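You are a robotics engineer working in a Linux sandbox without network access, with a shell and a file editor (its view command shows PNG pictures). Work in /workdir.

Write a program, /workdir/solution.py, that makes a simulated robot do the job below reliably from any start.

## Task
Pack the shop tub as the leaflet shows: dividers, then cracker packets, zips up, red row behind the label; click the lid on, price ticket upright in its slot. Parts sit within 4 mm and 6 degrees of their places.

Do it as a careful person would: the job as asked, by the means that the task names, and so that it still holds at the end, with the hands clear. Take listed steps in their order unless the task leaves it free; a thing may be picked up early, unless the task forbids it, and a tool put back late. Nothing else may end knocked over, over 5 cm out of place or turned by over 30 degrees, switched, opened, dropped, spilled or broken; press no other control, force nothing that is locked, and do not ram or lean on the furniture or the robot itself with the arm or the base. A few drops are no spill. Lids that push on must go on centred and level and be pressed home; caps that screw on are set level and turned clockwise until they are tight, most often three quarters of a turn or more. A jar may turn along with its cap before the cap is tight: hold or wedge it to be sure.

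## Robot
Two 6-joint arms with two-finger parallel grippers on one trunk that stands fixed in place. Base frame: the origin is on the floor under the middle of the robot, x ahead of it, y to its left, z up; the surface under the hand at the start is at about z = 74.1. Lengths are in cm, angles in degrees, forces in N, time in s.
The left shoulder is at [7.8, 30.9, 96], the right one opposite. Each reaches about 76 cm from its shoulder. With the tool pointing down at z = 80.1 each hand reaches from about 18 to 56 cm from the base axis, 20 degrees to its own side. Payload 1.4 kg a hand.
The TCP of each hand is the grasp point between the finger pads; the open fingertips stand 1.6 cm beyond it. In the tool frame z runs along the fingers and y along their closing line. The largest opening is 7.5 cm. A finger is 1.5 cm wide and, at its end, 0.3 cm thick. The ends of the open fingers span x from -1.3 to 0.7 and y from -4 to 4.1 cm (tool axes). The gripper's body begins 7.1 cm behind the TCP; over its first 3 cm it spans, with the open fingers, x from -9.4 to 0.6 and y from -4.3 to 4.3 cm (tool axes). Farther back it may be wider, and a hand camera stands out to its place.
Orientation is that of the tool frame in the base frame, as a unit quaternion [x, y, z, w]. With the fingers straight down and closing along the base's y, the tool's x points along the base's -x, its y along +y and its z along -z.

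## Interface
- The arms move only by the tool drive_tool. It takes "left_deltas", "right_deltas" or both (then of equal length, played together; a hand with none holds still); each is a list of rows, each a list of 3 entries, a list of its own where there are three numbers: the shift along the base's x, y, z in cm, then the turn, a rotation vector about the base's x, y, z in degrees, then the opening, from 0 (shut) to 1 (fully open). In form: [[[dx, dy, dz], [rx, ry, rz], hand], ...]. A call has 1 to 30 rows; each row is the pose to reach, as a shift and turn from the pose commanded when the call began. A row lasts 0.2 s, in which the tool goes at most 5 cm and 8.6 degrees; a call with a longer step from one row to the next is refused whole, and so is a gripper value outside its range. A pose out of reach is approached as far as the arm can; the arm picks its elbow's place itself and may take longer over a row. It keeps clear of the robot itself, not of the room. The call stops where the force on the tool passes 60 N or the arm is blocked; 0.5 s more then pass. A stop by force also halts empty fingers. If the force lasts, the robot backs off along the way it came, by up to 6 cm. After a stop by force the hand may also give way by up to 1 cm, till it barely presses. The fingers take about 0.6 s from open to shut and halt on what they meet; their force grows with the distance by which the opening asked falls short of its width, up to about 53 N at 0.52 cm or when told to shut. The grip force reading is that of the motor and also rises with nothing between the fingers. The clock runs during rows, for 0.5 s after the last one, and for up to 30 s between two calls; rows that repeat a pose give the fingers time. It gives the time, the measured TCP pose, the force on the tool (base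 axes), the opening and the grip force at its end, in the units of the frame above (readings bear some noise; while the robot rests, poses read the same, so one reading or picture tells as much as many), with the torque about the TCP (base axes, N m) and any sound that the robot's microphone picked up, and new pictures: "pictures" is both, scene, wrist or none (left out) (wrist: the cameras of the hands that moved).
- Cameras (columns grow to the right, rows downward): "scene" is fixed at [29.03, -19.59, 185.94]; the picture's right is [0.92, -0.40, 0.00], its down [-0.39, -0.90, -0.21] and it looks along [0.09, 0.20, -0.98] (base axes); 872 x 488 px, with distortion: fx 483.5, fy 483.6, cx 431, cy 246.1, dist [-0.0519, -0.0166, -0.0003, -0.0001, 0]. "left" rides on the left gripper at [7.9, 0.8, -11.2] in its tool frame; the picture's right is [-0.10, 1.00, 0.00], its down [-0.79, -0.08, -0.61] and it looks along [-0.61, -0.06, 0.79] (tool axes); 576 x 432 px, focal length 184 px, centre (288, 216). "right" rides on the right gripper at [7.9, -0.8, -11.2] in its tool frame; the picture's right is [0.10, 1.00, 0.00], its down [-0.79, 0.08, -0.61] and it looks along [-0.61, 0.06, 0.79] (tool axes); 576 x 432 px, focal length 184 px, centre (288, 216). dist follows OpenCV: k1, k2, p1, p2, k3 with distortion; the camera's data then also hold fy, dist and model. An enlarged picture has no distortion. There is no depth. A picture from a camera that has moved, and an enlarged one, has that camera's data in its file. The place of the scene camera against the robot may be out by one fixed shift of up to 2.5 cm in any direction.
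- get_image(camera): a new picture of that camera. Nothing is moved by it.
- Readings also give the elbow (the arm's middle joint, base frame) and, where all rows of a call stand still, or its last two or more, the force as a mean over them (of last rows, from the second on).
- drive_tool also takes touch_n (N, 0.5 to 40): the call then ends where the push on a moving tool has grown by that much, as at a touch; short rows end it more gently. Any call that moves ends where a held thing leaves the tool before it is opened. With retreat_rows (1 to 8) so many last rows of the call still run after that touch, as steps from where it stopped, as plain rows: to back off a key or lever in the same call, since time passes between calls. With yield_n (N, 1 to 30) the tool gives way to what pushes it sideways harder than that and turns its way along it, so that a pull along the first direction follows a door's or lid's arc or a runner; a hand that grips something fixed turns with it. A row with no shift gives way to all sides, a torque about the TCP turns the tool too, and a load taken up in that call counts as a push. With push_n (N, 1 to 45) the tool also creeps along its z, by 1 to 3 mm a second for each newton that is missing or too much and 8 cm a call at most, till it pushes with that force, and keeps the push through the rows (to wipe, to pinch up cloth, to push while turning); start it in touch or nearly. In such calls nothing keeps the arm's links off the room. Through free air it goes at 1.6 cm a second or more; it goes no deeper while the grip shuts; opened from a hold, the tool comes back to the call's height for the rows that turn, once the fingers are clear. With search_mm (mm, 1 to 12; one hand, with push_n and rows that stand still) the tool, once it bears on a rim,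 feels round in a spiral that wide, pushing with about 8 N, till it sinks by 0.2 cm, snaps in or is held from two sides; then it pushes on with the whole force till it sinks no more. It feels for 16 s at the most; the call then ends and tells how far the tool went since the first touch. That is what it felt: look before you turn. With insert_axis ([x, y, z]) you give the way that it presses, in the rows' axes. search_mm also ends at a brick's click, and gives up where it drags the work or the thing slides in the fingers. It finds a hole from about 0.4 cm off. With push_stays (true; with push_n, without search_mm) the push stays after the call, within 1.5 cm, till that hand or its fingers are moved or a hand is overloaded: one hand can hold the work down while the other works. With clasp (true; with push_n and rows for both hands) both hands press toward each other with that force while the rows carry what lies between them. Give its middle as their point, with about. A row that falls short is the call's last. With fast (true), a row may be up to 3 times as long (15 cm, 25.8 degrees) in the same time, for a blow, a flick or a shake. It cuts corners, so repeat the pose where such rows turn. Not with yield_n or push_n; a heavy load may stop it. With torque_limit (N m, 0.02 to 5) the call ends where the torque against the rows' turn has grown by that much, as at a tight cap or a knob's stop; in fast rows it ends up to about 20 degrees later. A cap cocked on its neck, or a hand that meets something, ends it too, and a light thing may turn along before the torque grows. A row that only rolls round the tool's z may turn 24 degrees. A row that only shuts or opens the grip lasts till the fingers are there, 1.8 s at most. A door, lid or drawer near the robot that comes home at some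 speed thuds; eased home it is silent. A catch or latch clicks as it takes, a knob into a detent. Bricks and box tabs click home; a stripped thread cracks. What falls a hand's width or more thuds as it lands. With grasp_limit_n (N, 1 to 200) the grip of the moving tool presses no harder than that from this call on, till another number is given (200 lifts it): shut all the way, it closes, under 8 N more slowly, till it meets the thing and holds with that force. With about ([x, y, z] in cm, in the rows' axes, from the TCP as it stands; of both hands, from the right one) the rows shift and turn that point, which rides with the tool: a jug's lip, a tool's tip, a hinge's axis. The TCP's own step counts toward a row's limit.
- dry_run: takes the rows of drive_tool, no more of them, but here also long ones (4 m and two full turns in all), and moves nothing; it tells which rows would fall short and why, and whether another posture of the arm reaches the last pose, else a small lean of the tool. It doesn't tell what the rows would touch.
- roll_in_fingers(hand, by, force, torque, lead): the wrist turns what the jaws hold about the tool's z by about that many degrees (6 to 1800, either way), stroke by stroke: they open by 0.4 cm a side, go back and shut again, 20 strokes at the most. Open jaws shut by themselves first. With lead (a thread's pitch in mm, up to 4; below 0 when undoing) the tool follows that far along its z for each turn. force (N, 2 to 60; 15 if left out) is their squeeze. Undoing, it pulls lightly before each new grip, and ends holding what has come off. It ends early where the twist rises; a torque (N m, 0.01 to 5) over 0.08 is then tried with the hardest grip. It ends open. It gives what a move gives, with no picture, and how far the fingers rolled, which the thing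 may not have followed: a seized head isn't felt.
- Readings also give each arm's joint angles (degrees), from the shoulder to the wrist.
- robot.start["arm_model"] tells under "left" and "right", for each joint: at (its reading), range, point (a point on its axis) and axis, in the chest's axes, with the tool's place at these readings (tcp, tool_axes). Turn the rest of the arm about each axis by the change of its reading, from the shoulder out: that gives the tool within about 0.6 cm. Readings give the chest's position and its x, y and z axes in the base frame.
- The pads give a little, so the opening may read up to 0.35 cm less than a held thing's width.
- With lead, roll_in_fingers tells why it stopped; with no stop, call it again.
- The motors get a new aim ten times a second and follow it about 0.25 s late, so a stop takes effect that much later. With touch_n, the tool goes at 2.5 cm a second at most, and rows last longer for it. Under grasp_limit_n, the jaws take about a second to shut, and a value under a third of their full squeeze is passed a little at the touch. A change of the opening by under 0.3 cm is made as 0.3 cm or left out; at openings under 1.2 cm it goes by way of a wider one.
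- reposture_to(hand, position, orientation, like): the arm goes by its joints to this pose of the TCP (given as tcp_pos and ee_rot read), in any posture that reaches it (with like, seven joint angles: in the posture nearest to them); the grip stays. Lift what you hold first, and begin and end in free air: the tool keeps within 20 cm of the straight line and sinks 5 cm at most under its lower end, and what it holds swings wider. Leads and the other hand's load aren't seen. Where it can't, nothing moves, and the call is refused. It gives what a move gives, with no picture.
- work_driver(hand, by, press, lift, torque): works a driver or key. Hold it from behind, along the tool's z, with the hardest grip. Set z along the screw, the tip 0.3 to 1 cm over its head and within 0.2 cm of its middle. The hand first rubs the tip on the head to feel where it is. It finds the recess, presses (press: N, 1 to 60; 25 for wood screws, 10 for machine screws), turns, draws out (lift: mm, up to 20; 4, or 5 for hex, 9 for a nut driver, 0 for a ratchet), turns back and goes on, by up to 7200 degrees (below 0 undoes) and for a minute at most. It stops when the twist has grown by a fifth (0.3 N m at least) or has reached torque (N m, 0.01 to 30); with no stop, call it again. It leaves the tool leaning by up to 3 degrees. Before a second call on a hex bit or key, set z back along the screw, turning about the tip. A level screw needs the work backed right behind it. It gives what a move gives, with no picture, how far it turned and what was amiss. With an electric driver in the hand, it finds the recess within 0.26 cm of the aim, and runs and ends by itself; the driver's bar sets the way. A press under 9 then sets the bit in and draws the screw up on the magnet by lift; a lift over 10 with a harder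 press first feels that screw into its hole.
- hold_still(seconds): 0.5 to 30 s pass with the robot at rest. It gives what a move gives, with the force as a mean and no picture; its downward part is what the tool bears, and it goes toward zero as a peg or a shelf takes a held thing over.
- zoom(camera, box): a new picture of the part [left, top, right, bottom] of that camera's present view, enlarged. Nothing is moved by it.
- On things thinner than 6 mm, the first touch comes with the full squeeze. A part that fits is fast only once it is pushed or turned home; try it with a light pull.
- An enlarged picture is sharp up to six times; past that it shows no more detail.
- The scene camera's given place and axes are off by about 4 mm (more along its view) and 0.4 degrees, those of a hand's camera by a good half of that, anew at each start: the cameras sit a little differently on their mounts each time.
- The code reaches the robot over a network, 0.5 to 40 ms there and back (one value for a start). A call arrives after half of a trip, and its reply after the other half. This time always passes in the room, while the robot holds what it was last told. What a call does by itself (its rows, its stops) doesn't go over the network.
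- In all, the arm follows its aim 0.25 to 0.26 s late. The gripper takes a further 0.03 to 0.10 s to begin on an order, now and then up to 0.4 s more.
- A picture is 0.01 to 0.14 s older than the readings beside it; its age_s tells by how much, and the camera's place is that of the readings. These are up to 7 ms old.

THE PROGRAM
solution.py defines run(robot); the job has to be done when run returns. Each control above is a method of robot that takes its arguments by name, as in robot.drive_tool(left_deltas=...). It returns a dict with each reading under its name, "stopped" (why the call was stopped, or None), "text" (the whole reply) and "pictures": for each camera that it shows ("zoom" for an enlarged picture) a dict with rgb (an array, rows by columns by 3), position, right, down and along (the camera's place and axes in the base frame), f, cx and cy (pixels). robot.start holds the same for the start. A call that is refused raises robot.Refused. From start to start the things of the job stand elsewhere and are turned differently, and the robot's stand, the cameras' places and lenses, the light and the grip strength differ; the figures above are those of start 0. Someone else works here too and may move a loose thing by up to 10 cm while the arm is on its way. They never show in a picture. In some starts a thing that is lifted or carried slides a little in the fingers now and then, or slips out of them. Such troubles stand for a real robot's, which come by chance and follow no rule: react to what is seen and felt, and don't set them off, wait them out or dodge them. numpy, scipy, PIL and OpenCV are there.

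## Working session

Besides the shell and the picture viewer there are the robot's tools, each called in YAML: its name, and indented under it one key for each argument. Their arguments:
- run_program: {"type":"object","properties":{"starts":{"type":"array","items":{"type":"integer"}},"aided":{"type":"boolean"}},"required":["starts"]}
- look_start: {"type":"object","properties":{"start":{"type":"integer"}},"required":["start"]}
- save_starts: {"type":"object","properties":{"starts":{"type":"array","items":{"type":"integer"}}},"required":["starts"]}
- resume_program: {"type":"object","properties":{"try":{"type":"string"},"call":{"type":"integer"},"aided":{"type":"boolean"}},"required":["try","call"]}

Start 0 reads:
time_s: 0.0
left_tcp_pos: [28.29, 42.76, 98.19]
left_ee_rot: [-0.001, 1.0, 0.004, -0.001]
left_wrist_force: [0.0, 0.6, 0.8]
left_torque: [0.02, 0.02, 0.02]
left_grip_width: 7.5
left_finger_force: 0.1
left_joint angles: [-25.3, 5.0, 0.0, 99.0, 75.9, 90.5, -25.1]
left_elbow: [9.89, 31.8, 122.29]
right_tcp_pos: [23.32, -49.48, 98.25]
right_ee_rot: [0.001, 1.0, -0.005, -0.001]
right_wrist_force: [-0.3, 0.5, -0.8]
right_torque: [-0.02, -0.01, 0.01]
right_grip_width: 7.5
right_finger_force: 0.0
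right_joint angles: [-41.6, 4.1, 0.0, 99.8, 75.9, 90.4, -41.5]
right_elbow: [8.91, -32.61, 122.29]
chest position: [0.01, -0.01, 96.02]
chest axes: [[1.0, -0.0003, 0.0], [0.0003, 1.0, 0.0], [0.0, 0.0, 1.0]]
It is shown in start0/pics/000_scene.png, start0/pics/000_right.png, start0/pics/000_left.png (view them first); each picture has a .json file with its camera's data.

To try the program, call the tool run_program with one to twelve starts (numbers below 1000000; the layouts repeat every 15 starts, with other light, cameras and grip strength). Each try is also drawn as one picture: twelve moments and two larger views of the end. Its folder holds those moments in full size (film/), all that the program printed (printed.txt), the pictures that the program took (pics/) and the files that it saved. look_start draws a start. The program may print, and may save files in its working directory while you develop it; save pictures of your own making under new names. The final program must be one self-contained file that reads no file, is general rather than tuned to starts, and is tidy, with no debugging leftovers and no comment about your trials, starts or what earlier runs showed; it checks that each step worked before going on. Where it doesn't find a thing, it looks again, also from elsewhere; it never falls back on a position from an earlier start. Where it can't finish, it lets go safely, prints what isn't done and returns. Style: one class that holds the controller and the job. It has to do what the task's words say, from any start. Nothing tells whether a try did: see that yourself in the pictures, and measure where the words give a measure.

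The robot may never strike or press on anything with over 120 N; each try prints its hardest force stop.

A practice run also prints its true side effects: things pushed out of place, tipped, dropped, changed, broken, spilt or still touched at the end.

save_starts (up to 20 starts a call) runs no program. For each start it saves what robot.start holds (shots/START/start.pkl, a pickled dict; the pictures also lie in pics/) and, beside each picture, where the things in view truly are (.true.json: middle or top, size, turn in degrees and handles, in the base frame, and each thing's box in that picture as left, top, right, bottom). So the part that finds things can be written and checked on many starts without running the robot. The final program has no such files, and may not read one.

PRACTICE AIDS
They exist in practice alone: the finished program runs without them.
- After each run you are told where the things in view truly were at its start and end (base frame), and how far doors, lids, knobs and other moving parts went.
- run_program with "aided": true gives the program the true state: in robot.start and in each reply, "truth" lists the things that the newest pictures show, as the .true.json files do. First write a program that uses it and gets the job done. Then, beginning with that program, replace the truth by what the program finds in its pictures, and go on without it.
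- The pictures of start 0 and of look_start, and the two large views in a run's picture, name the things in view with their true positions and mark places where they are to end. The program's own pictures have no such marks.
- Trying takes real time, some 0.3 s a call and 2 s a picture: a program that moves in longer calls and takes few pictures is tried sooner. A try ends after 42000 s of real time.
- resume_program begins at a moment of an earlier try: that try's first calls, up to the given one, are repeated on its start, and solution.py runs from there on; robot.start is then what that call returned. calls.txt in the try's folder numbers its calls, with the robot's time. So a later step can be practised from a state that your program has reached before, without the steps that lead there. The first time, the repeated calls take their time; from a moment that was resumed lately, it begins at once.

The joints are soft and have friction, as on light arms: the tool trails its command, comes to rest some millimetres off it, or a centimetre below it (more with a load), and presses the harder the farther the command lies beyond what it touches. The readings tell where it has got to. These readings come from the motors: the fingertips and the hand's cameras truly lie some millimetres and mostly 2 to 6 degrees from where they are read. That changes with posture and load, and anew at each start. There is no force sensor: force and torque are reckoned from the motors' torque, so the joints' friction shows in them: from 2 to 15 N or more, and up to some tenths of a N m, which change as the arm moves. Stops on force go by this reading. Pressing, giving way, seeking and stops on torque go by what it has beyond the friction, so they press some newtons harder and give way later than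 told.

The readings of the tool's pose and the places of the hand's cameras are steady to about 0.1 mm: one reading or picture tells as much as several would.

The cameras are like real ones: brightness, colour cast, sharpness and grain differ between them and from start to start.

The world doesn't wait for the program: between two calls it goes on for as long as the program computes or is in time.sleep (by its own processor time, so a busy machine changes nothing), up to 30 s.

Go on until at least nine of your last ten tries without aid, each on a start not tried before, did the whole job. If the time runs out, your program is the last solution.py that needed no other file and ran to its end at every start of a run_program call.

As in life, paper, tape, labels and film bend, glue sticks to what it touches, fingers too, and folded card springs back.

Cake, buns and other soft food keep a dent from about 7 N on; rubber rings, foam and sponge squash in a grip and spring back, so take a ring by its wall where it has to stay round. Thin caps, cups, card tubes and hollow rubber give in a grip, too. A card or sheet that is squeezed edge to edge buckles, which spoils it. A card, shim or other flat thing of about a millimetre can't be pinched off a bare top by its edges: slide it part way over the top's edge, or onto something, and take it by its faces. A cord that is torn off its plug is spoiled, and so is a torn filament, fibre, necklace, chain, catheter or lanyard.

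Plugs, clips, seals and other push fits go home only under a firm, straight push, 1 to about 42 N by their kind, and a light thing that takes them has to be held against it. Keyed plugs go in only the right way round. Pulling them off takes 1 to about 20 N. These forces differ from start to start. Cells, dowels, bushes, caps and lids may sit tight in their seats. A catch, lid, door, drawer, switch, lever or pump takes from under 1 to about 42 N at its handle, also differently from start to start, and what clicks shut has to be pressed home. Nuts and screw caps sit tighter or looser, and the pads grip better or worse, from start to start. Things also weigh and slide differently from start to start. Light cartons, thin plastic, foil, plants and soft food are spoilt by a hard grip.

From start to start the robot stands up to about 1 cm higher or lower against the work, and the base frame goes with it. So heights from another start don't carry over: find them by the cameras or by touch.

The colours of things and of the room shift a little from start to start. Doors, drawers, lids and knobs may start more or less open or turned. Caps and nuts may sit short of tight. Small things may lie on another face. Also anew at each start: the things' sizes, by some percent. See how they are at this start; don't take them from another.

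```bash
cd /workdir; ls -laR . | head -50; cat start0/pics/*.json; nproc; free -g; python3 -c "import cv2, scipy, numpy; print(cv2.__version__, scipy.__version__, numpy.__version__)"
```

```text
.:
total 16
drwxr-xr-x  4 agent agent 4096 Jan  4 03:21 .
drwxr-xr-x 22 root  root  4096 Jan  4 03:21 ..
drwxr-xr-x  2 agent agent 4096 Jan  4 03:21 pics
drwxr-xr-x  3 agent agent 4096 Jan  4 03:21 start0

./pics:
total 8
drwxr-xr-x 2 agent agent 4096 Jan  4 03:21 .
drwxr-xr-x 4 agent agent 4096 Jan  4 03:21 ..

./start0:
total 12
drwxr-xr-x 3 agent agent 4096 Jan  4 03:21 .
drwxr-xr-x 4 agent agent 4096 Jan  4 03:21 ..
drwxr-xr-x 2 agent agent 4096 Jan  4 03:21 pics

./start0/pics:
total 1284
drwxr-xr-x 2 agent agent   4096 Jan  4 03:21 .
drwxr-xr-x 3 agent agent   4096 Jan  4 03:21 ..
-rw-r--r-- 1 agent agent    196 Jan  1  1970 000_left.json
-rw-r--r-- 1 agent agent 307408 Jan  1  1970 000_left.png
-rw-r--r-- 1 agent agent    198 Jan  1  1970 000_right.json
-rw-r--r-- 1 agent agent 359320 Jan  1  1970 000_right.png
-rw-r--r-- 1 agent agent    276 Jan  1  1970 000_scene.json
-rw-r--r-- 1 agent agent 622129 Jan  1  1970 000_scene.png
{"position": [20.44, 43.43, 109.38], "right": [0.0953, 0.9955, 0.0081], "down": [0.7881, -0.0805, 0.6102], "along": [0.608, -0.0517, -0.7922], "f": 184.2, "cx": 288.0, "cy": 216.0, "age_s": 0.023}{"position": [15.46, -50.02, 109.47], "right": [-0.0959, 0.9953, -0.0079], "down": [0.7887, 0.0808, 0.6094], "along": [0.6073, 0.0522, -0.7928], "f": 184.2, "cx": 288.0, "cy": 216.0, "age_s": 0.031}{"position": [29.03, -19.59, 185.94], "right": [0.9167, -0.3996, 0.0], "down": [-0.3905, -0.8957, -0.2127], "along": [0.085, 0.195, -0.9771], "f": 483.5, "cx": 431.0, "cy": 246.1, "fy": 483.6, "dist": [-0.0519, -0.0166, -0.0003, -0.0001, 0], "model": "radial", "age_s":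 0.021}2
               total        used        free      shared  buff/cache   available
Mem:               3           0           3           0           0           3
Swap:              0           0           0
4.12.0 1.16.1 2.3.5
```

View /workdir/start0/pics/000_scene.png

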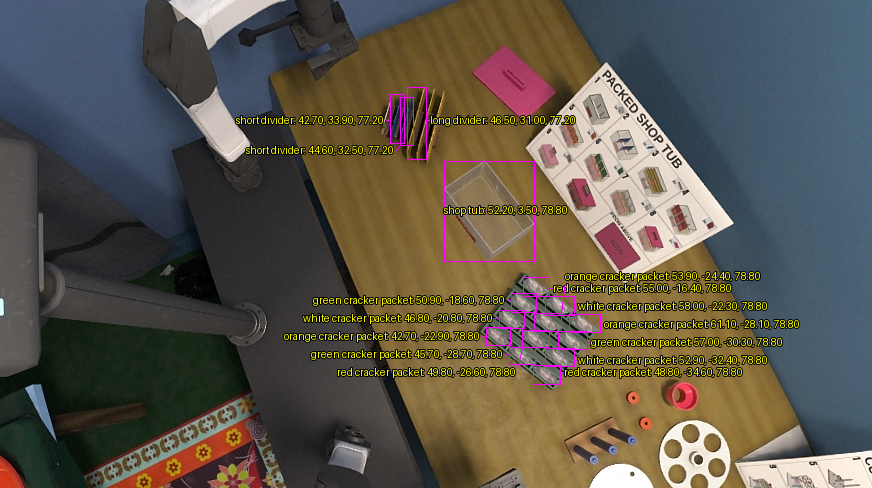

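View /workdir/start0/pics/000_right.png

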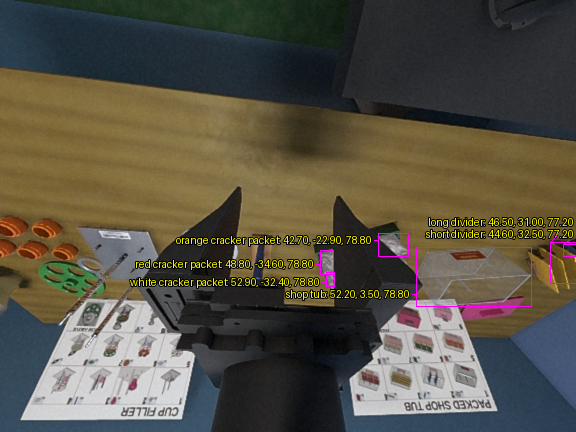

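View /workdir/start0/pics/000_left.png

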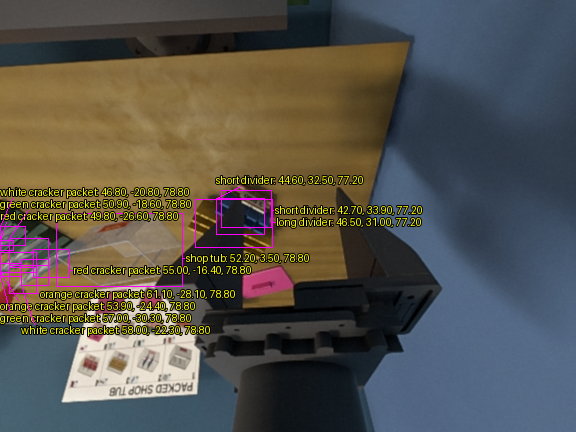

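save_starts:
  starts: [0,1,2,3,4,5,6,7,8,9,10,11,12,13,14]

```text
shots/0: start.pkl, pics/000_scene.true.json, pics/000_right.true.json, pics/000_left.true.json
shots/1: start.pkl, pics/000_scene.true.json, pics/000_right.true.json, pics/000_left.true.json
shots/2: start.pkl, pics/000_scene.true.json, pics/000_right.true.json, pics/000_left.true.json
shots/3: start.pkl, pics/000_scene.true.json, pics/000_right.true.json, pics/000_left.true.json
shots/4: start.pkl, pics/000_scene.true.json, pics/000_right.true.json, pics/000_left.true.json
shots/5: start.pkl, pics/000_scene.true.json, pics/000_right.true.json, pics/000_left.true.json
shots/6: start.pkl, pics/000_scene.true.json, pics/000_right.true.json, pics/000_left.true.json
shots/7: start.pkl, pics/000_scene.true.json, pics/000_right.true.json, pics/000_left.true.json
shots/8: start.pkl, pics/000_scene.true.json, pics/000_right.true.json, pics/000_left.true.json
shots/9: start.pkl, pics/000_scene.true.json, pics/000_right.true.json, pics/000_left.true.json
shots/10: start.pkl, pics/000_scene.true.json, pics/000_right.true.json, pics/000_left.true.json
shots/11: start.pkl, pics/000_scene.true.json, pics/000_right.true.json, pics/000_left.true.json
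shots/12: start.pkl, pics/000_scene.true.json, pics/000_right.true.json, pics/000_left.true.json
shots/13: start.pkl, pics/000_scene.true.json, pics/000_right.true.json, pics/000_left.true.json
shots/14: start.pkl, pics/000_scene.true.json, pics/000_right.true.json, pics/000_left.true.json
```

look_start:
  start: 1

```text
time_s: 0.0
left_tcp_pos: [27.83, 43.55, 100.4]
left_ee_rot: [-0.002, 1.0, 0.004, 0.0]
left_wrist_force: [-0.2, -0.1, 0.0]
left_torque: [-0.01, -0.01, 0.0]
left_grip_width: 7.5
left_finger_force: 0.0
left_joint angles: [-27.1, 5.0, 0.0, 93.9, 80.8, 90.4, -26.9]
left_elbow: [9.8, 31.91, 122.3]
right_tcp_pos: [23.94, -48.5, 98.34]
right_ee_rot: [0.001, 1.0, -0.005, -0.002]
right_wrist_force: [-0.3, -0.2, 0.2]
right_torque: [-0.02, -0.02, -0.01]
right_grip_width: 7.5
right_finger_force: 0.1
right_joint angles: [-39.4, 3.7, 0.0, 100.1, 76.0, 90.5, -39.3]
right_elbow: [8.91, -32.3, 122.3]
chest position: [0.02, 0.02, 96.0]
chest axes: [[1.0, 0.0004, 0.0], [-0.0004, 1.0, 0.0], [0.0, 0.0, 1.0]]
pictures: runs/002_start1/pics/000_scene.png, runs/002_start1/pics/000_right.png, runs/002_start1/pics/000_left.png
```

```bash
cd /workdir; ls shots/0 shots/0/pics; cat shots/0/pics/000_scene.true.json; echo; python3 -c "
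import pickle
d=pickle.load(open('shots/0/start.pkl','rb'))
for k,v in d.items():
    if k=='pictures':
        for c,p in v.items(): print(c,{a:(b if a!='rgb' else b.shape) for a,b in p.items()})
    else: print(k,':',v)
"
```

```text
shots/0:
pics
start.pkl

shots/0/pics:
000_left.json
000_left.png
000_left.true.json
000_right.json
000_right.png
000_right.true.json
000_scene.json
000_scene.png
000_scene.true.json
{"time_s": 0.0, "things": [{"name": "shop tub", "centre": [52.2, 3.5, 78.8], "size": [18.2, 11.5, 9.3], "yaw": -78.0, "tilt": 0, "foot_top_z": [74.1, 83.4], "box": [444, 161, 534, 261]}, {"name": "red cracker packet", "centre": [49.8, -26.6, 78.8], "size": [5.2, 1.9, 8.2], "yaw": -62.0, "tilt": 0, "foot_top_z": [74.7, 82.8], "box": [522, 330, 549, 347]}, {"name": "red cracker packet", "centre": [55.0, -16.4, 78.8], "size": [5.2, 1.9, 8.2], "yaw": -62.0, "tilt": 0, "foot_top_z": [74.7, 82.8], "box": [523, 277, 549, 296]}, {"name": "red cracker packet", "centre": [48.8, -34.6, 78.8], "size": [5.2, 1.9, 8.2], "yaw": -62.0, "tilt": 0, "foot_top_z": [74.7, 82.8], "box": [533, 365, 560, 384]}, {"name": "orange cracker packet", "centre": [42.7, -22.9, 78.8], "size": [5.2, 1.9, 8.2], "yaw": -62.0, "tilt": 0, "foot_top_z": [74.7, 82.8], "box": [486, 327, 510, 345]}, {"name": "orange cracker packet", "centre": [61.1, -28.1, 78.8], "size": [5.2, 1.9, 8.2], "yaw": -62.0, "tilt": 0, "foot_top_z": [74.7, 82.8], "box": [569, 314, 600, 332]}, {"name": "orange cracker packet", "centre": [53.9, -24.4, 78.8], "size": [5.2, 1.9, 8.2], "yaw": -62.0, "tilt": 0, "foot_top_z": [74.7, 82.8], "box": [534, 313, 561, 331]}, {"name": "green cracker packet", "centre": [50.9, -18.6, 78.8], "size": [5.2, 1.9, 8.2], "yaw": -62.0, "tilt": 0, "foot_top_z": [74.7, 82.8], "box": [511, 293, 536,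 312]}, {"name": "green cracker packet", "centre": [45.7, -28.7, 78.8], "size": [5.2, 1.9, 8.2], "yaw": -62.0, "tilt": 0, "foot_top_z": [74.7, 82.8], "box": [509, 347, 535, 364]}, {"name": "green cracker packet", "centre": [57.0, -30.3, 78.8], "size": [5.2, 1.9, 8.2], "yaw": -62.0, "tilt": 0, "foot_top_z": [74.7, 82.8], "box": [558, 331, 587, 349]}, {"name": "white cracker packet", "centre": [58.0, -22.3, 78.8], "size": [5.2, 1.9, 8.2], "yaw": -62.0, "tilt": 0, "foot_top_z": [74.7, 82.8], "box": [545, 296, 574, 315]}, {"name": "white cracker packet", "centre": [46.8, -20.8, 78.8], "size": [5.2, 1.9, 8.2], "yaw": -62.0, "tilt": 0, "foot_top_z": [74.7, 82.8], "box": [499, 310, 524, 328]}, {"name": "white cracker packet", "centre": [52.9, -32.4, 78.8], "size": [5.2, 1.9, 8.2], "yaw": -62.0, "tilt": 0, "foot_top_z": [74.7, 82.8], "box": [545, 348, 574, 366]}, {"name": "short divider", "centre": [42.7, 33.9, 77.2], "size": [10.8, 0.2, 5.1], "yaw": -127.0, "tilt": 0, "foot_top_z": [74.7, 79.8], "box": [390, 94, 404, 143]}, {"name": "short divider", "centre": [44.6, 32.5, 77.2], "size": [10.8, 0.2, 5.1], "yaw": -127.0, "tilt": 0, "foot_top_z": [74.7, 79.8], "box": [400, 97, 413, 145]}, {"name": "long divider", "centre": [46.5, 31.0, 77.2], "size": [17.5, 0.2, 5.1], "yaw": -127.0, "tilt": 0, "foot_top_z": [74.7, 79.8], "box": [407, 87, 426, 159]}]}
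stopped : None
text : time_s: 0.0
left_tcp_pos: [28.29, 42.76, 98.19]
left_ee_rot: [-0.001, 1.0, 0.004, -0.001]
left_wrist_force: [0.0, 0.6, 0.8]
left_torque: [0.02, 0.02, 0.02]
left_grip_width: 7.5
left_finger_force: 0.1
left_joint angles: [-25.3, 5.0, 0.0, 99.0, 75.9, 90.5, -25.1]
left_elbow: [9.89, 31.8, 122.29]
right_tcp_pos: [23.32, -49.48, 98.25]
right_ee_rot: [0.001, 1.0, -0.005, -0.001]
right_wrist_force: [-0.3, 0.5, -0.8]
right_torque: [-0.02, -0.01, 0.01]
right_grip_width: 7.5
right_finger_force: 0.0
right_joint angles: [-41.6, 4.1, 0.0, 99.8, 75.9, 90.4, -41.5]
right_elbow: [8.91, -32.61, 122.29]
chest position: [0.01, -0.01, 96.02]
chest axes: [[1.0, -0.0003, 0.0], [0.0003, 1.0, 0.0], [0.0, 0.0, 1.0]]
time_s : 0.0
left_tcp_pos : [28.29, 42.76, 98.19]
left_ee_rot : [-0.001, 1.0, 0.004, -0.001]
left_wrist_force : [0.0, 0.6, 0.8]
left_torque : [0.02, 0.02, 0.02]
left_grip_width : 7.5
left_finger_force : 0.1
left_joint angles : [-25.3, 5.0, 0.0, 99.0, 75.9, 90.5, -25.1]
left_elbow : [9.89, 31.8, 122.29]
right_tcp_pos : [23.32, -49.48, 98.25]
right_ee_rot : [0.001, 1.0, -0.005, -0.001]
right_wrist_force : [-0.3, 0.5, -0.8]
right_torque : [-0.02, -0.01, 0.01]
right_grip_width : 7.5
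right_finger_force : 0.0
right_joint angles : [-41.6, 4.1, 0.0, 99.8, 75.9, 90.4, -41.5]
right_elbow : [8.91, -32.61, 122.29]
chest position : [0.01, -0.01, 96.02]
chest axes : [[1.0, -0.0003, 0.0], [0.0003, 1.0, 0.0], [0.0, 0.0, 1.0]]
scene {'position': array([ 29.03, -19.59, 185.94]), 'right': array([ 0.9167, -0.3996,  0.    ]), 'down': array([-0.3905, -0.8957, -0.2127]), 'along': array([ 0.085 ,  0.195 , -0.9771]), 'f': 483.5, 'cx': 431.0, 'cy': 246.1, 'fy': 483.6, 'dist': array([-0.0519, -0.0166, -0.0003, -0.0001,  0.    ]), 'model': 'radial', 'age_s': 0.021, 'rgb': (488, 872, 3)}
right {'position': array([ 15.46, -50.02, 109.47]), 'right': array([-0.0959,  0.9953, -0.0079]), 'down': array([0.7887, 0.0808, 0.6094]), 'along': array([ 0.6073,  0.0522, -0.7928]), 'f': 184.2, 'cx': 288.0, 'cy': 216.0, 'age_s': 0.031, 'rgb': (432, 576, 3)}
left {'position': array([ 20.44,  43.43, 109.38]), 'right': array([0.0953, 0.9955, 0.0081]), 'down': array([ 0.7881, -0.0805,  0.6102]), 'along': array([ 0.608 , -0.0517, -0.7922]), 'f': 184.2, 'cx': 288.0, 'cy': 216.0, 'age_s': 0.023, 'rgb': (432, 576, 3)}
arm_model : {'left': {'at': [-25.29, 4.97, 0.0, 98.98, 75.9, 90.49, -25.12], 'range': [[-148.0, 173.0], [-88.0, 118.0], [0.0, 0.0], [2.0, 175.0], [-88.0, 88.0], [2.0, 178.0], [-118.0, 118.0]], 'point': [[6.0, 30.0, -4.09], [7.81, 30.85, 0.0], [7.81, 30.85, 0.0], [9.88, 31.83, 26.3], [32.69, 42.6, 26.21], [36.27, 44.3, 18.83], [32.7, 42.65, 15.29]], 'axis': [[0.0, 0.0, -1.0], [-0.4272, 0.9042, 0.0], [0.0, 0.0, 0.0], [-0.4272, 0.9042, 0.0], [-0.4272, 0.9042, 0.0], [0.9042, 0.4272, 0.0026], [0.0013, -0.0088, 1.0]], 'slides': [False, False, False, False, False, False, False], 'tcp': [28.28, 42.75, 2.19], 'tool_axes': [[-1.0, -0.0029, 0.0012], [-0.0029, 1.0, 0.0088], [-0.0013, 0.0088, -1.0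]]}, 'right': {'at': [-41.58, 4.1, 0.0, 99.78, 75.92, 90.42, -41.54], 'range': [[-148.0, 173.0], [-88.0, 118.0], [0.0, 0.0], [2.0, 175.0], [-88.0, 88.0], [2.0, 178.0], [-118.0, 118.0]], 'point': [[6.0, -30.0, -4.09], [7.5, -31.33, 0.0], [7.5, -31.33, 0.0], [8.91, -32.58, 26.33], [27.78, -49.32, 26.28], [30.75, -51.96, 18.9], [27.79, -49.37, 15.35]], 'axis': [[0.0, 0.0, 1.0], [0.6637, 0.748, 0.0], [0.0, 0.0, 0.0], [0.6637, 0.748, 0.0], [0.6637, 0.748, 0.0], [-0.748, 0.6637, -0.0037], [-0.0021, -0.0079, -1.0]], 'slides': [False, False, False, False, False, False, False], 'tcp': [23.36, -49.47, 2.26], 'tool_axes': [[-1.0, 0.0008, 0.0021], [0.0008, 1.0, -0.0079], [-0.0021, -0.0079, -1.0]]}}
```

View /workdir/runs/002_start1/pics/000_scene.png

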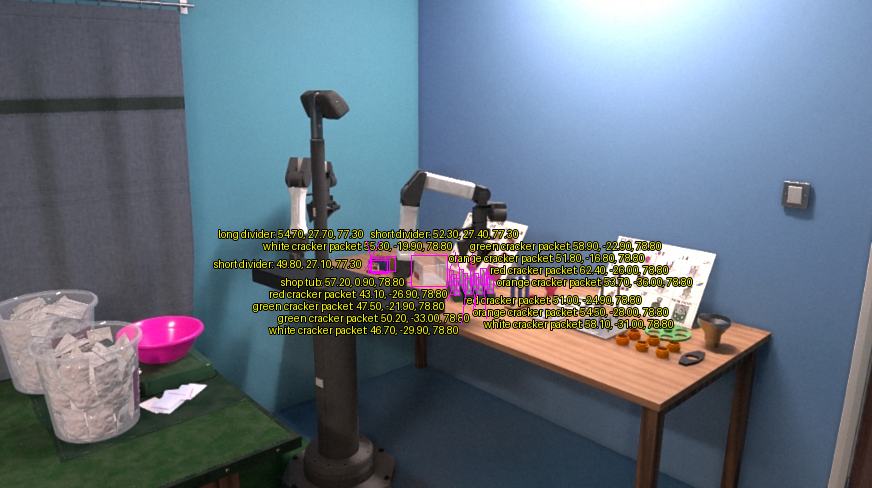

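```bash
cd /workdir; mkdir -p dev; cat > dev/sheet.py <<'E'
import pickle, numpy as np, cv2, json
ims=[]
for s in range(15):
    d=pickle.load(open(f'shots/{s}/start.pkl','rb'))
    p=d['pictures']['scene']
    print(s,p['position'],p['along'],p['f'],p['rgb'].shape,p.get('dist'), d['pictures']['left']['f'],d['pictures']['left']['rgb'].shape, d['left_tcp_pos'],d['right_tcp_pos'])
    im=cv2.resize(p['rgb'][:,:,::-1].copy(),(640,360),interpolation=cv2.INTER_AREA)
    cv2.putText(im,str(s),(5,30),0,1,(0,255,255),2)
    ims.append(im)
cv2.imwrite('dev/sheet.png',np.vstack([np.hstack(ims[i*3:i*3+3]) for i in range(5)]))
for s in range(15):
    T={}
    for c in ['scene','left','right']:
        for t in json.load(open(f'shots/{s}/pics/000_{c}.true.json'))['things']:
            T[(t['name'],tuple(t['centre']))]=t
    print('---',s, len(T))
    pk=[t for t in T.values() if 'packet' in t['name']]
    print('  packets',len(pk),np.mean([t['centre'] for t in pk],0).round(1),pk[0]['size'],pk[0]['yaw'],pk[0]['foot_top_z'])
    for t in T.values():
        if 'packet' not in t['name']: print('  ',{k:v for k,v in t.items() if k!='box'})
E
python3 dev/sheet.py
```

```text
0 [ 29.03 -19.59 185.94] [ 0.085   0.195  -0.9771] 483.5 (488, 872, 3) [-0.0519 -0.0166 -0.0003 -0.0001  0.    ] 184.2 (432, 576, 3) [28.29, 42.76, 98.19] [23.32, -49.48, 98.25]
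1 [-151.56 -185.53  157.37] [ 0.7305  0.6428 -0.2304] 635.4 (488, 872, 3) [-0.0519 -0.0166 -0.0003 -0.0001  0.    ] 184.2 (432, 576, 3) [27.83, 43.55, 100.4] [23.94, -48.5, 98.34]
2 [ 18.68   8.42 184.37] [ 0.2413 -0.1134 -0.9638] 617.1 (488, 872, 3) [-0.0519 -0.0166 -0.0003 -0.0001  0.    ] 184.2 (432, 576, 3) [30.09, 39.07, 98.71] [20.06, -51.9, 99.05]
3 [ 32.29  28.68 177.44] [ 0.1937 -0.247  -0.9495] 591.8 (488, 872, 3) [-0.0519 -0.0166 -0.0003 -0.0001  0.    ] 184.2 (432, 576, 3) [31.47, 11.19, 97.9] [33.9, -20.11, 97.88]
4 [ 21.19  17.06 178.06] [ 0.3149 -0.2219 -0.9228] 617.4 (488, 872, 3) [-0.0519 -0.0166 -0.0003 -0.0001  0.    ] 184.2 (432, 576, 3) [27.05, 4.01, 98.16] [30.72, -24.79, 103.24]
5 [ -5.43 -61.4  195.7 ] [ 0.3471  0.3936 -0.8512] 635.4 (488, 872, 3) [-0.0519 -0.0166 -0.0003 -0.0001  0.    ] 184.2 (432, 576, 3) [31.09, 36.69, 98.51] [30.48, -33.94, 98.82]
6 [ 22.08  -5.52 186.9 ] [ 0.2595 -0.0612 -0.9638] 635.4 (488, 872, 3) [-0.0519 -0.0166 -0.0003 -0.0001  0.    ] 184.2 (432, 576, 3) [27.1, 4.02, 99.1] [21.69, -50.7, 99.17]
7 [ 34.98 -52.99 171.51] [ 0.1128  0.5002 -0.8585] 611.3 (488, 872, 3) [-0.0519 -0.0166 -0.0003 -0.0001  0.    ] 184.2 (432, 576, 3) [30.39, 13.8, 97.79] [25.03, -47.44, 100.53]
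8 [ 21.79  -1.82 186.33] [ 0.1853 -0.074  -0.9799] 635.4 (488, 872, 3) [-0.0519 -0.0166 -0.0003 -0.0001  0.    ] 184.2 (432, 576, 3) [29.9, 39.97, 98.01] [20.73, -51.3, 98.02]
9 [ 26.15  -1.65 186.57] [ 0.1223 -0.0889 -0.9885] 521.3 (488, 872, 3) [-0.0519 -0.0166 -0.0003 -0.0001  0.    ] 184.2 (432, 576, 3) [30.84, 37.35, 97.77] [18.21, -52.68, 98.05]
10 [ -3.05 -71.39 178.18] [ 0.3784  0.5618 -0.7357] 635.4 (488, 872, 3) [-0.0519 -0.0166 -0.0003 -0.0001  0.    ] 184.2 (432, 576, 3) [28.49, 42.65, 98.95] [32.96, -21.8, 99.05]
11 [ 19.23  17.77 183.64] [ 0.2493 -0.1871 -0.9502] 635.4 (488, 872, 3) [-0.0519 -0.0166 -0.0003 -0.0001  0.    ] 184.2 (432, 576, 3) [26.93, 4.89, 97.39] [23.88, -48.5, 97.24]
12 [  2.14  -5.69 222.14] [ 0.3072  0.1351 -0.942 ] 635.4 (488, 872, 3) [-0.0519 -0.0166 -0.0003 -0.0001  0.    ] 184.2 (432, 576, 3) [29.31, 15.98, 99.18] [27.61, -43.89, 98.99]
13 [ 23.01   5.34 191.55] [ 0.2471 -0.0473 -0.9678] 635.4 (488, 872, 3) [-0.0519 -0.0166 -0.0003 -0.0001  0.    ] 184.2 (432, 576, 3) [29.83, 14.9, 101.02] [27.41, -44.09, 97.91]
14 [  9.44  -8.97 180.47] [ 0.3754  0.0435 -0.9258] 635.4 (488, 872, 3) [-0.0519 -0.0166 -0.0003 -0.0001  0.    ] 184.2 (432, 576, 3) [30.46, 38.16, 97.83] [19.2, -52.87, 97.95]
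--- 0 16
  packets 12 [ 51.9 -25.5  78.8] [5.2, 1.9, 8.2] -62.0 [74.7, 82.8]
   {'name': 'shop tub', 'centre': [52.2, 3.5, 78.8], 'size': [18.2, 11.5, 9.3], 'yaw': -78.0, 'tilt': 0, 'foot_top_z': [74.1, 83.4]}
   {'name': 'short divider', 'centre': [42.7, 33.9, 77.2], 'size': [10.8, 0.2, 5.1], 'yaw': -127.0, 'tilt': 0, 'foot_top_z': [74.7, 79.8]}
   {'name': 'short divider', 'centre': [44.6, 32.5, 77.2], 'size': [10.8, 0.2, 5.1], 'yaw': -127.0, 'tilt': 0, 'foot_top_z': [74.7, 79.8]}
   {'name': 'long divider', 'centre': [46.5, 31.0, 77.2], 'size': [17.5, 0.2, 5.1], 'yaw': -127.0, 'tilt': 0, 'foot_top_z': [74.7, 79.8]}
--- 1 16
  packets 12 [ 52.8 -26.4  78.8] [5.2, 2.0, 8.2] -131.0 [74.7, 82.9]
   {'name': 'shop tub', 'centre': [57.2, 0.9, 78.8], 'size': [18.3, 11.6, 9.3], 'yaw': -120.0, 'tilt': 0, 'foot_top_z': [74.1, 83.5]}
   {'name': 'short divider', 'centre': [49.8, 27.1, 77.3], 'size': [10.9, 0.2, 5.1], 'yaw': -83.0, 'tilt': 0, 'foot_top_z': [74.7, 79.8]}
   {'name': 'short divider', 'centre': [52.3, 27.4, 77.3], 'size': [10.9, 0.2, 5.1], 'yaw': -83.0, 'tilt': 0, 'foot_top_z': [74.7, 79.8]}
   {'name': 'long divider', 'centre': [54.7, 27.7, 77.3], 'size': [17.6, 0.2, 5.1], 'yaw': -83.0, 'tilt': 0, 'foot_top_z': [74.7, 79.8]}
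--- 2 16
  packets 12 [ 50.1 -33.2  79.5] [5.3, 2.0, 8.4] -65.0 [75.3, 83.7]
   {'name': 'shop tub', 'centre': [53.9, -7.1, 79.5], 'size': [18.7, 11.8, 9.5], 'yaw': -110.0, 'tilt': 0, 'foot_top_z': [74.8, 84.3]}
   {'name': 'short divider', 'centre': [48.8, 22.9, 78.0], 'size': [11.1, 0.2, 5.3], 'yaw': -97.0, 'tilt': 0, 'foot_top_z': [75.3, 80.6]}
   {'name': 'short divider', 'centre': [51.2, 22.6, 78.0], 'size': [11.1, 0.2, 5.3], 'yaw': -97.0, 'tilt': 0, 'foot_top_z': [75.3, 80.6]}
   {'name': 'long divider', 'centre': [53.7, 22.3, 78.0], 'size': [18.0, 0.2, 5.3], 'yaw': -97.0, 'tilt': 0, 'foot_top_z': [75.3, 80.6]}
--- 3 16
  packets 12 [ 52.7 -18.2  78.4] [5.6, 2.1, 8.7] -96.0 [74.0, 82.8]
   {'name': 'shop tub', 'centre': [57.9, 5.0, 78.4], 'size': [19.4, 12.3, 9.9], 'yaw': -95.0, 'tilt': 0, 'foot_top_z': [73.4, 83.4]}
   {'name': 'short divider', 'centre': [45.9, 32.4, 76.8], 'size': [11.5, 0.2, 5.5], 'yaw': -118.0, 'tilt': 0, 'foot_top_z': [74.0, 79.5]}
   {'name': 'short divider', 'centre': [48.2, 31.2, 76.8], 'size': [11.5, 0.2, 5.5], 'yaw': -118.0, 'tilt': 0, 'foot_top_z': [74.0, 79.5]}
   {'name': 'long divider', 'centre': [50.4, 30.0, 76.8], 'size': [18.7, 0.2, 5.5], 'yaw': -118.0, 'tilt': 0, 'foot_top_z': [74.0, 79.5]}
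--- 4 16
  packets 12 [ 55.8 -29.3  78.6] [5.3, 2.0, 8.3] -60.0 [74.5, 82.8]
   {'name': 'shop tub', 'centre': [53.6, -2.4, 78.6], 'size': [18.5, 11.7, 9.5], 'yaw': -71.0, 'tilt': 0, 'foot_top_z': [73.9, 83.4]}
   {'name': 'short divider', 'centre': [42.9, 23.7, 77.1], 'size': [11.0, 0.2, 5.2], 'yaw': -74.0, 'tilt': 0, 'foot_top_z': [74.5, 79.7]}
   {'name': 'short divider', 'centre': [45.3, 24.4, 77.1], 'size': [11.0, 0.2, 5.2], 'yaw': -74.0, 'tilt': 0, 'foot_top_z': [74.5, 79.7]}
   {'name': 'long divider', 'centre': [47.6, 25.1, 77.1], 'size': [17.8, 0.2, 5.2], 'yaw': -74.0, 'tilt': 0, 'foot_top_z': [74.5, 79.7]}
--- 5 16
  packets 12 [ 42.9 -38.2  79.4] [5.6, 2.1, 8.8] -72.0 [75.0, 83.7]
   {'name': 'shop tub', 'centre': [56.7, -12.3, 79.4], 'size': [19.5, 12.4, 10.0], 'yaw': -128.0, 'tilt': 0, 'foot_top_z': [74.4, 84.3]}
   {'name': 'short divider', 'centre': [46.0, 25.1, 77.7], 'size': [11.6, 0.2, 5.5], 'yaw': -128.0, 'tilt': 0, 'foot_top_z': [75.0, 80.4]}
   {'name': 'short divider', 'centre': [48.1, 23.5, 77.7], 'size': [11.6, 0.2, 5.5], 'yaw': -128.0, 'tilt': 0, 'foot_top_z': [75.0, 80.4]}
   {'name': 'long divider', 'centre': [50.1, 21.9, 77.7], 'size': [18.8, 0.2, 5.5], 'yaw': -128.0, 'tilt': 0, 'foot_top_z': [75.0, 80.4]}
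--- 6 16
  packets 12 [ 52.2 -32.6  79.6] [5.4, 2.0, 8.5] -129.0 [75.3, 83.8]
   {'name': 'shop tub', 'centre': [58.0, -6.0, 79.6], 'size': [18.9, 12.0, 9.7], 'yaw': -117.0, 'tilt': 0, 'foot_top_z': [74.8, 84.4]}
   {'name': 'short divider', 'centre': [48.2, 20.0, 78.0], 'size': [11.3, 0.2, 5.3], 'yaw': -78.0, 'tilt': 0, 'foot_top_z': [75.3, 80.7]}
   {'name': 'short divider', 'centre': [50.7, 20.5, 78.0], 'size': [11.3, 0.2, 5.3], 'yaw': -78.0, 'tilt': 0, 'foot_top_z': [75.3, 80.7]}
   {'name': 'long divider', 'centre': [53.1, 21.0, 78.0], 'size': [18.2, 0.2, 5.3], 'yaw': -78.0, 'tilt': 0, 'foot_top_z': [75.3, 80.7]}
--- 7 16
  packets 12 [ 45.4 -23.5  78.2] [5.3, 2.0, 8.3] -105.0 [74.1, 82.4]
   {'name': 'shop tub', 'centre': [51.4, 5.0, 78.2], 'size': [18.6, 11.8, 9.5], 'yaw': -84.0, 'tilt': 0, 'foot_top_z': [73.5, 83.0]}
   {'name': 'short divider', 'centre': [40.0, 38.5, 76.7], 'size': [11.0, 0.2, 5.2], 'yaw': -85.0, 'tilt': 0, 'foot_top_z': [74.1, 79.3]}
   {'name': 'short divider', 'centre': [42.5, 38.7, 76.7], 'size': [11.0, 0.2, 5.2], 'yaw': -85.0, 'tilt': 0, 'foot_top_z': [74.1, 79.3]}
   {'name': 'long divider', 'centre': [44.9, 39.0, 76.7], 'size': [17.9, 0.2, 5.2], 'yaw': -85.0, 'tilt': 0, 'foot_top_z': [74.1, 79.3]}
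--- 8 16
  packets 12 [ 49.8 -33.1  78.6] [5.5, 2.0, 8.6] -92.0 [74.3, 82.9]
   {'name': 'shop tub', 'centre': [53.6, -8.3, 78.6], 'size': [19.1, 12.1, 9.8], 'yaw': -115.0, 'tilt': 0, 'foot_top_z': [73.7, 83.5]}
   {'name': 'short divider', 'centre': [55.2, 31.1, 77.0], 'size': [11.4, 0.2, 5.4], 'yaw': -123.0, 'tilt': 0, 'foot_top_z': [74.3, 79.6]}
   {'name': 'short divider', 'centre': [57.3, 29.7, 77.0], 'size': [11.4, 0.2, 5.4], 'yaw': -123.0, 'tilt': 0, 'foot_top_z': [74.3, 79.6]}
   {'name': 'long divider', 'centre': [59.4, 28.3, 77.0], 'size': [18.4, 0.2, 5.4], 'yaw': -123.0, 'tilt': 0, 'foot_top_z': [74.3, 79.6]}
--- 9 16
  packets 12 [ 49.3 -37.3  78.5] [5.6, 2.1, 8.8] -68.0 [74.1, 82.9]
   {'name': 'shop tub', 'centre': [57.0, -10.2, 78.5], 'size': [19.5, 12.4, 10.0], 'yaw': -76.0, 'tilt': 0, 'foot_top_z': [73.5, 83.5]}
   {'name': 'short divider', 'centre': [50.4, 17.6, 76.8], 'size': [11.6, 0.2, 5.5], 'yaw': -126.0, 'tilt': 0, 'foot_top_z': [74.1, 79.6]}
   {'name': 'short divider', 'centre': [52.5, 16.1, 76.8], 'size': [11.6, 0.2, 5.5], 'yaw': -126.0, 'tilt': 0, 'foot_top_z': [74.1, 79.6]}
   {'name': 'long divider', 'centre': [54.6, 14.6, 76.8], 'size': [18.8, 0.2, 5.5], 'yaw': -126.0, 'tilt': 0, 'foot_top_z': [74.1, 79.6]}
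--- 10 16
  packets 12 [ 52.2 -26.6  79.5] [5.2, 2.0, 8.2] -92.0 [75.4, 83.6]
   {'name': 'shop tub', 'centre': [55.3, -2.6, 79.5], 'size': [18.3, 11.6, 9.3], 'yaw': -88.0, 'tilt': 0, 'foot_top_z': [74.8, 84.2]}
   {'name': 'short divider', 'centre': [45.1, 32.4, 77.9], 'size': [10.9, 0.2, 5.1], 'yaw': -76.0, 'tilt': 0, 'foot_top_z': [75.4, 80.5]}
   {'name': 'short divider', 'centre': [47.5, 33.0, 77.9], 'size': [10.9, 0.2, 5.1], 'yaw': -76.0, 'tilt': 0, 'foot_top_z': [75.4, 80.5]}
   {'name': 'long divider', 'centre': [49.8, 33.5, 77.9], 'size': [17.6, 0.2, 5.1], 'yaw': -76.0, 'tilt': 0, 'foot_top_z': [75.4, 80.5]}
--- 11 16
  packets 12 [ 53.2 -24.3  77.8] [5.2, 2.0, 8.2] -105.0 [73.7, 81.9]
   {'name': 'shop tub', 'centre': [54.2, 1.6, 77.8], 'size': [18.3, 11.6, 9.3], 'yaw': -74.0, 'tilt': 0, 'foot_top_z': [73.1, 82.5]}
   {'name': 'short divider', 'centre': [36.8, 26.3, 76.3], 'size': [10.9, 0.2, 5.1], 'yaw': -71.0, 'tilt': 0, 'foot_top_z': [73.7, 78.8]}
   {'name': 'short divider', 'centre': [39.1, 27.0, 76.3], 'size': [10.9, 0.2, 5.1], 'yaw': -71.0, 'tilt': 0, 'foot_top_z': [73.7, 78.8]}
   {'name': 'long divider', 'centre': [41.4, 27.8, 76.3], 'size': [17.6, 0.2, 5.1], 'yaw': -71.0, 'tilt': 0, 'foot_top_z': [73.7, 78.8]}
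--- 12 16
  packets 12 [ 55.8 -13.6  79.6] [5.3, 2.0, 8.4] -93.0 [75.5, 83.8]
   {'name': 'shop tub', 'centre': [52.6, 11.1, 79.6], 'size': [18.6, 11.8, 9.5], 'yaw': -80.0, 'tilt': 0, 'foot_top_z': [74.9, 84.4]}
   {'name': 'short divider', 'centre': [38.2, 49.0, 78.1], 'size': [11.1, 0.2, 5.2], 'yaw': -87.0, 'tilt': 0, 'foot_top_z': [75.5, 80.7]}
   {'name': 'short divider', 'centre': [40.7, 49.1, 78.1], 'size': [11.1, 0.2, 5.2], 'yaw': -87.0, 'tilt': 0, 'foot_top_z': [75.5, 80.7]}
   {'name': 'long divider', 'centre': [43.1, 49.2, 78.1], 'size': [17.9, 0.2, 5.2], 'yaw': -87.0, 'tilt': 0, 'foot_top_z': [75.5, 80.7]}
--- 13 16
  packets 12 [ 54.5 -12.4  78.6] [5.3, 2.0, 8.3] -95.0 [74.4, 82.7]
   {'name': 'shop tub', 'centre': [51.0, 13.4, 78.6], 'size': [18.5, 11.7, 9.4], 'yaw': -70.0, 'tilt': 0, 'foot_top_z': [73.9, 83.3]}
   {'name': 'short divider', 'centre': [39.7, 33.7, 77.0], 'size': [11.0, 0.2, 5.2], 'yaw': -65.0, 'tilt': 0, 'foot_top_z': [74.4, 79.6]}
   {'name': 'short divider', 'centre': [41.9, 34.7, 77.0], 'size': [11.0, 0.2, 5.2], 'yaw': -65.0, 'tilt': 0, 'foot_top_z': [74.4, 79.6]}
   {'name': 'long divider', 'centre': [44.1, 35.8, 77.0], 'size': [17.8, 0.2, 5.2], 'yaw': -65.0, 'tilt': 0, 'foot_top_z': [74.4, 79.6]}
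--- 14 16
  packets 12 [ 52.2 -40.8  78.4] [5.3, 2.0, 8.4] -99.0 [74.3, 82.6]
   {'name': 'shop tub', 'centre': [56.4, -9.2, 78.4], 'size': [18.6, 11.8, 9.5], 'yaw': -86.0, 'tilt': 0, 'foot_top_z': [73.7, 83.2]}
   {'name': 'short divider', 'centre': [43.4, 23.3, 76.9], 'size': [11.1, 0.2, 5.2], 'yaw': -79.0, 'tilt': 0, 'foot_top_z': [74.3, 79.5]}
   {'name': 'short divider', 'centre': [45.8, 23.7, 76.9], 'size': [11.1, 0.2, 5.2], 'yaw': -79.0, 'tilt': 0, 'foot_top_z': [74.3, 79.5]}
   {'name': 'long divider', 'centre': [48.3, 24.2, 76.9], 'size': [17.9, 0.2, 5.2], 'yaw': -79.0, 'tilt': 0, 'foot_top_z': [74.3, 79.5]}
```

View /workdir/dev/sheet.png

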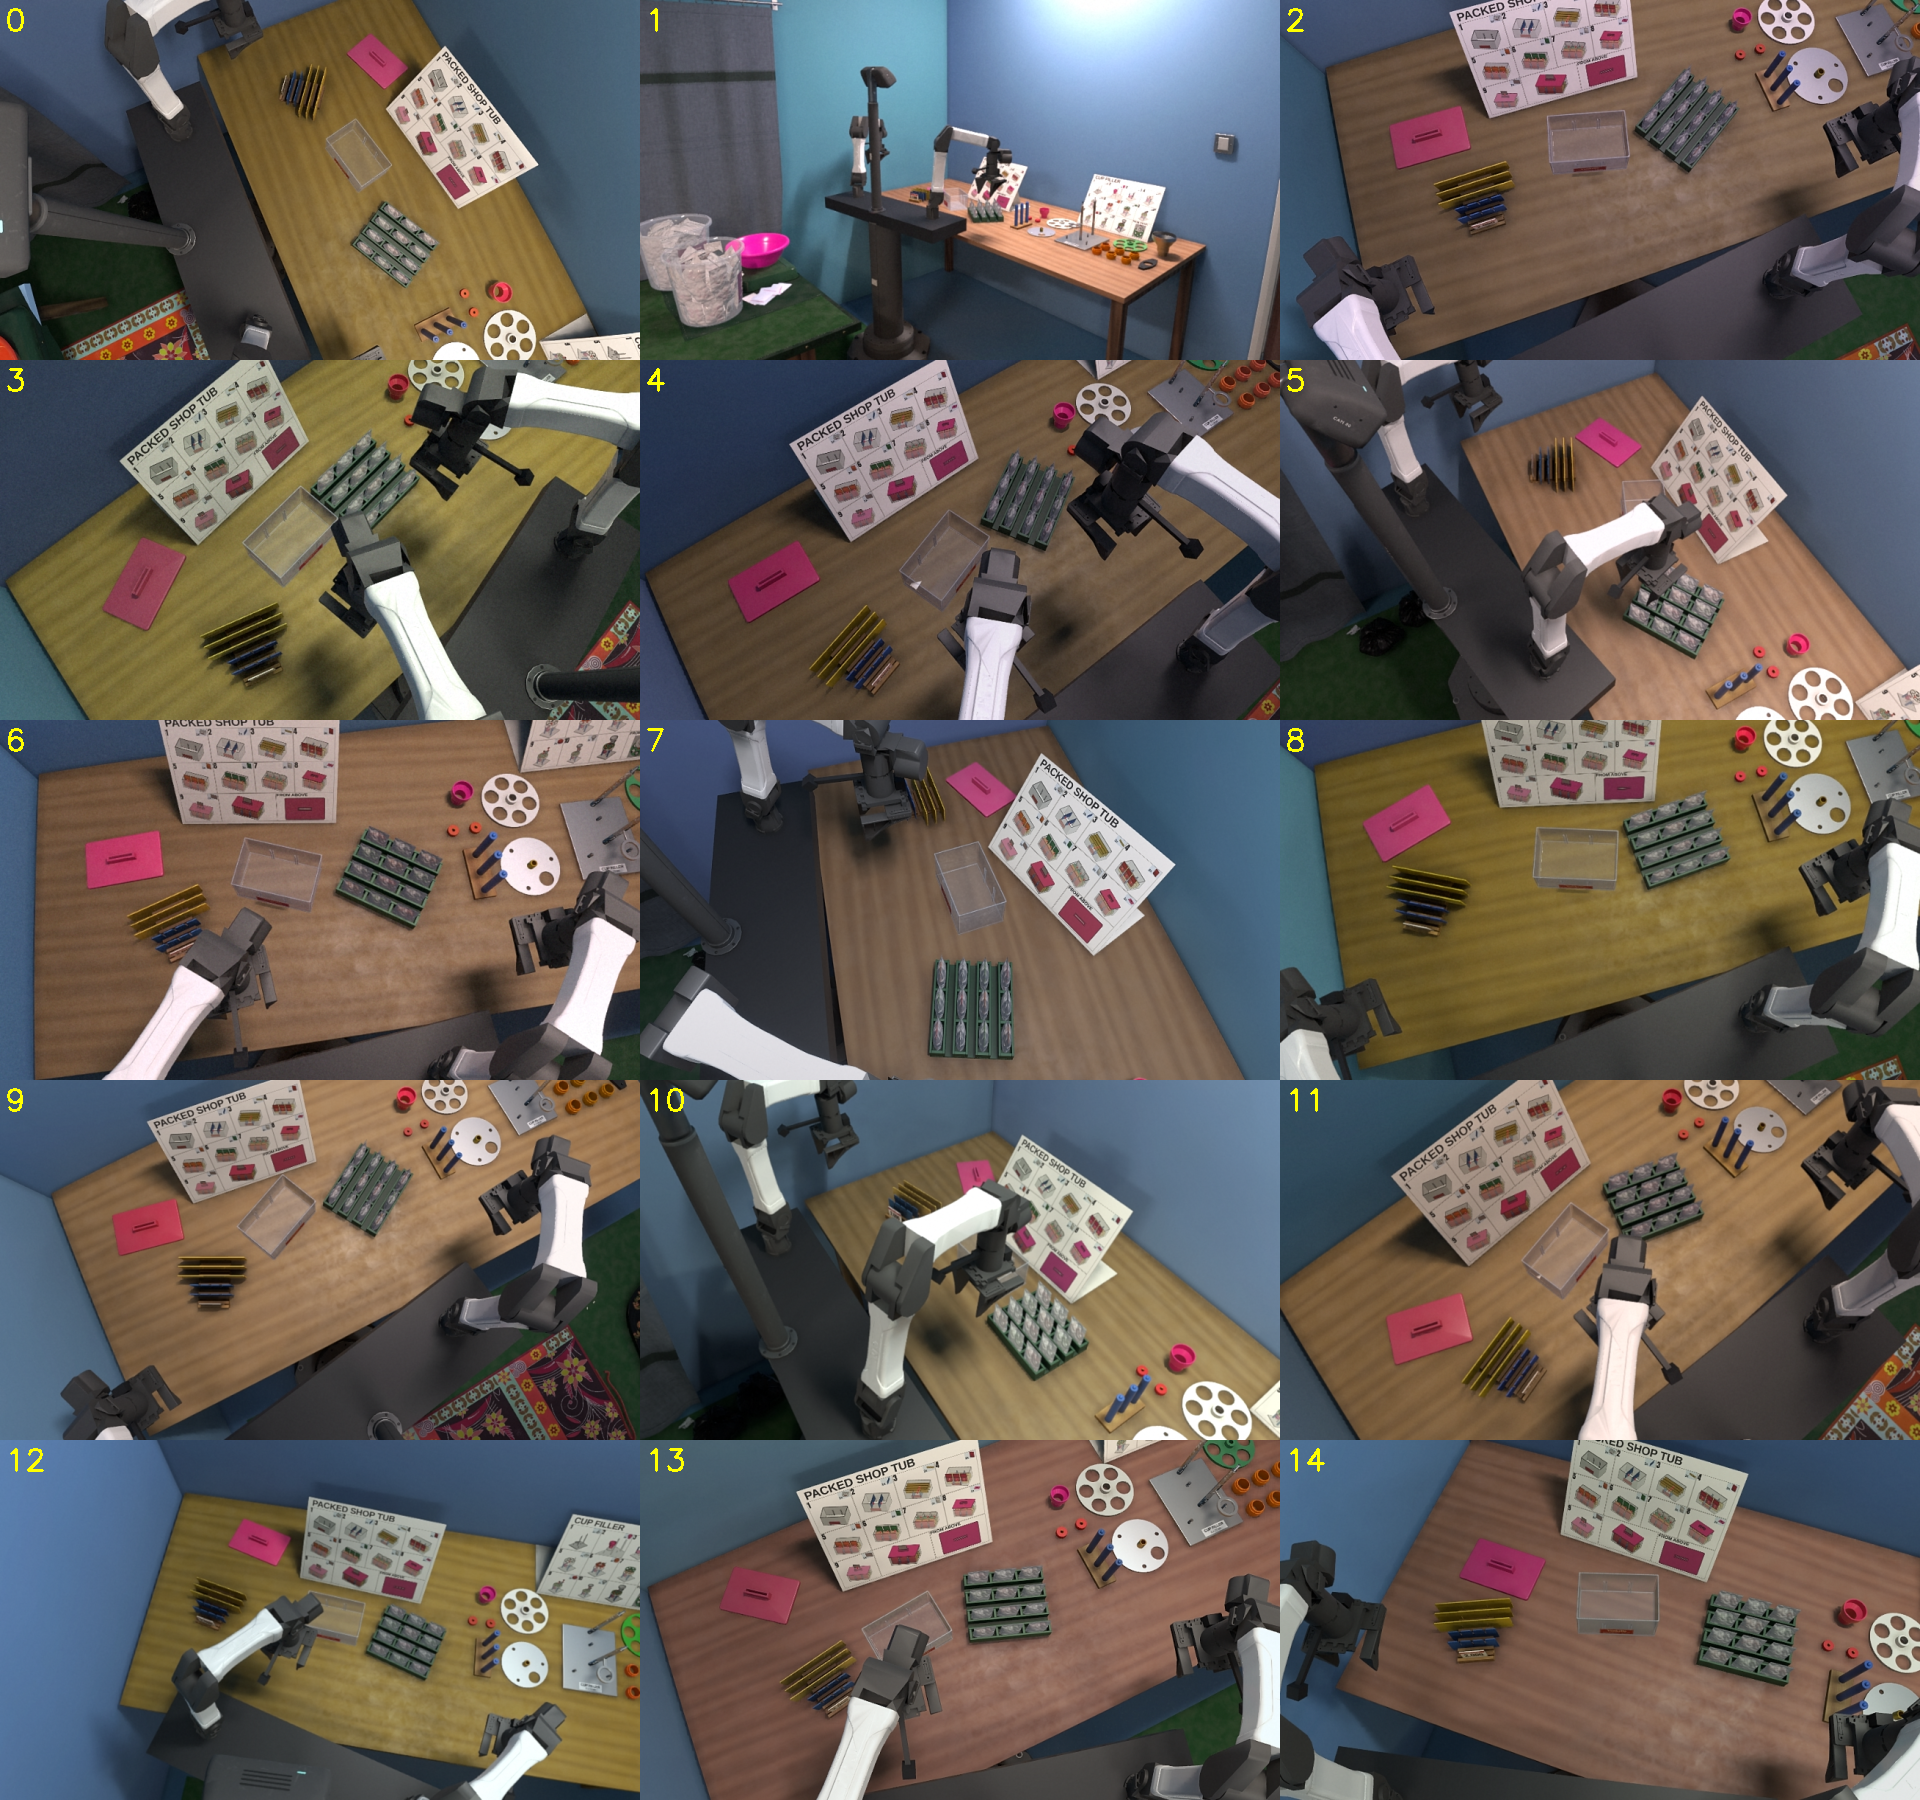

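```bash
cd /workdir; cat > solution.py <<'E'
import numpy as np, cv2
def run(robot):
    def z(name, cam, box):
        r=robot.zoom(camera=cam, box=box)
        p=r['pictures']['zoom']
        print(name,{k:(v if k!='rgb' else v.shape) for k,v in p.items()})
        cv2.imwrite(name+'.png',p['rgb'][:,:,::-1])
    k=872/640
    def b(*a): return [int(v*k) for v in a]
    z('leaf','scene',b(140,0,370,190))
    z('leaf1','scene',b(150,60,260,130))
    z('leaf2','scene',b(230,20,340,90))
    z('leaf3','scene',b(170,105,280,180))
    z('leaf4','scene',b(250,60,360,135))
    z('rack','scene',b(160,235,280,345))
    z('lid','scene',b(80,175,190,265))
    z('tub','scene',b(250,140,360,255))
    z('tray','scene',b(330,85,450,195))
    print(robot.start.get('truth'))
    print([a for a in dir(robot) if not a.startswith('_')])
E
```

```text
(no output)
```

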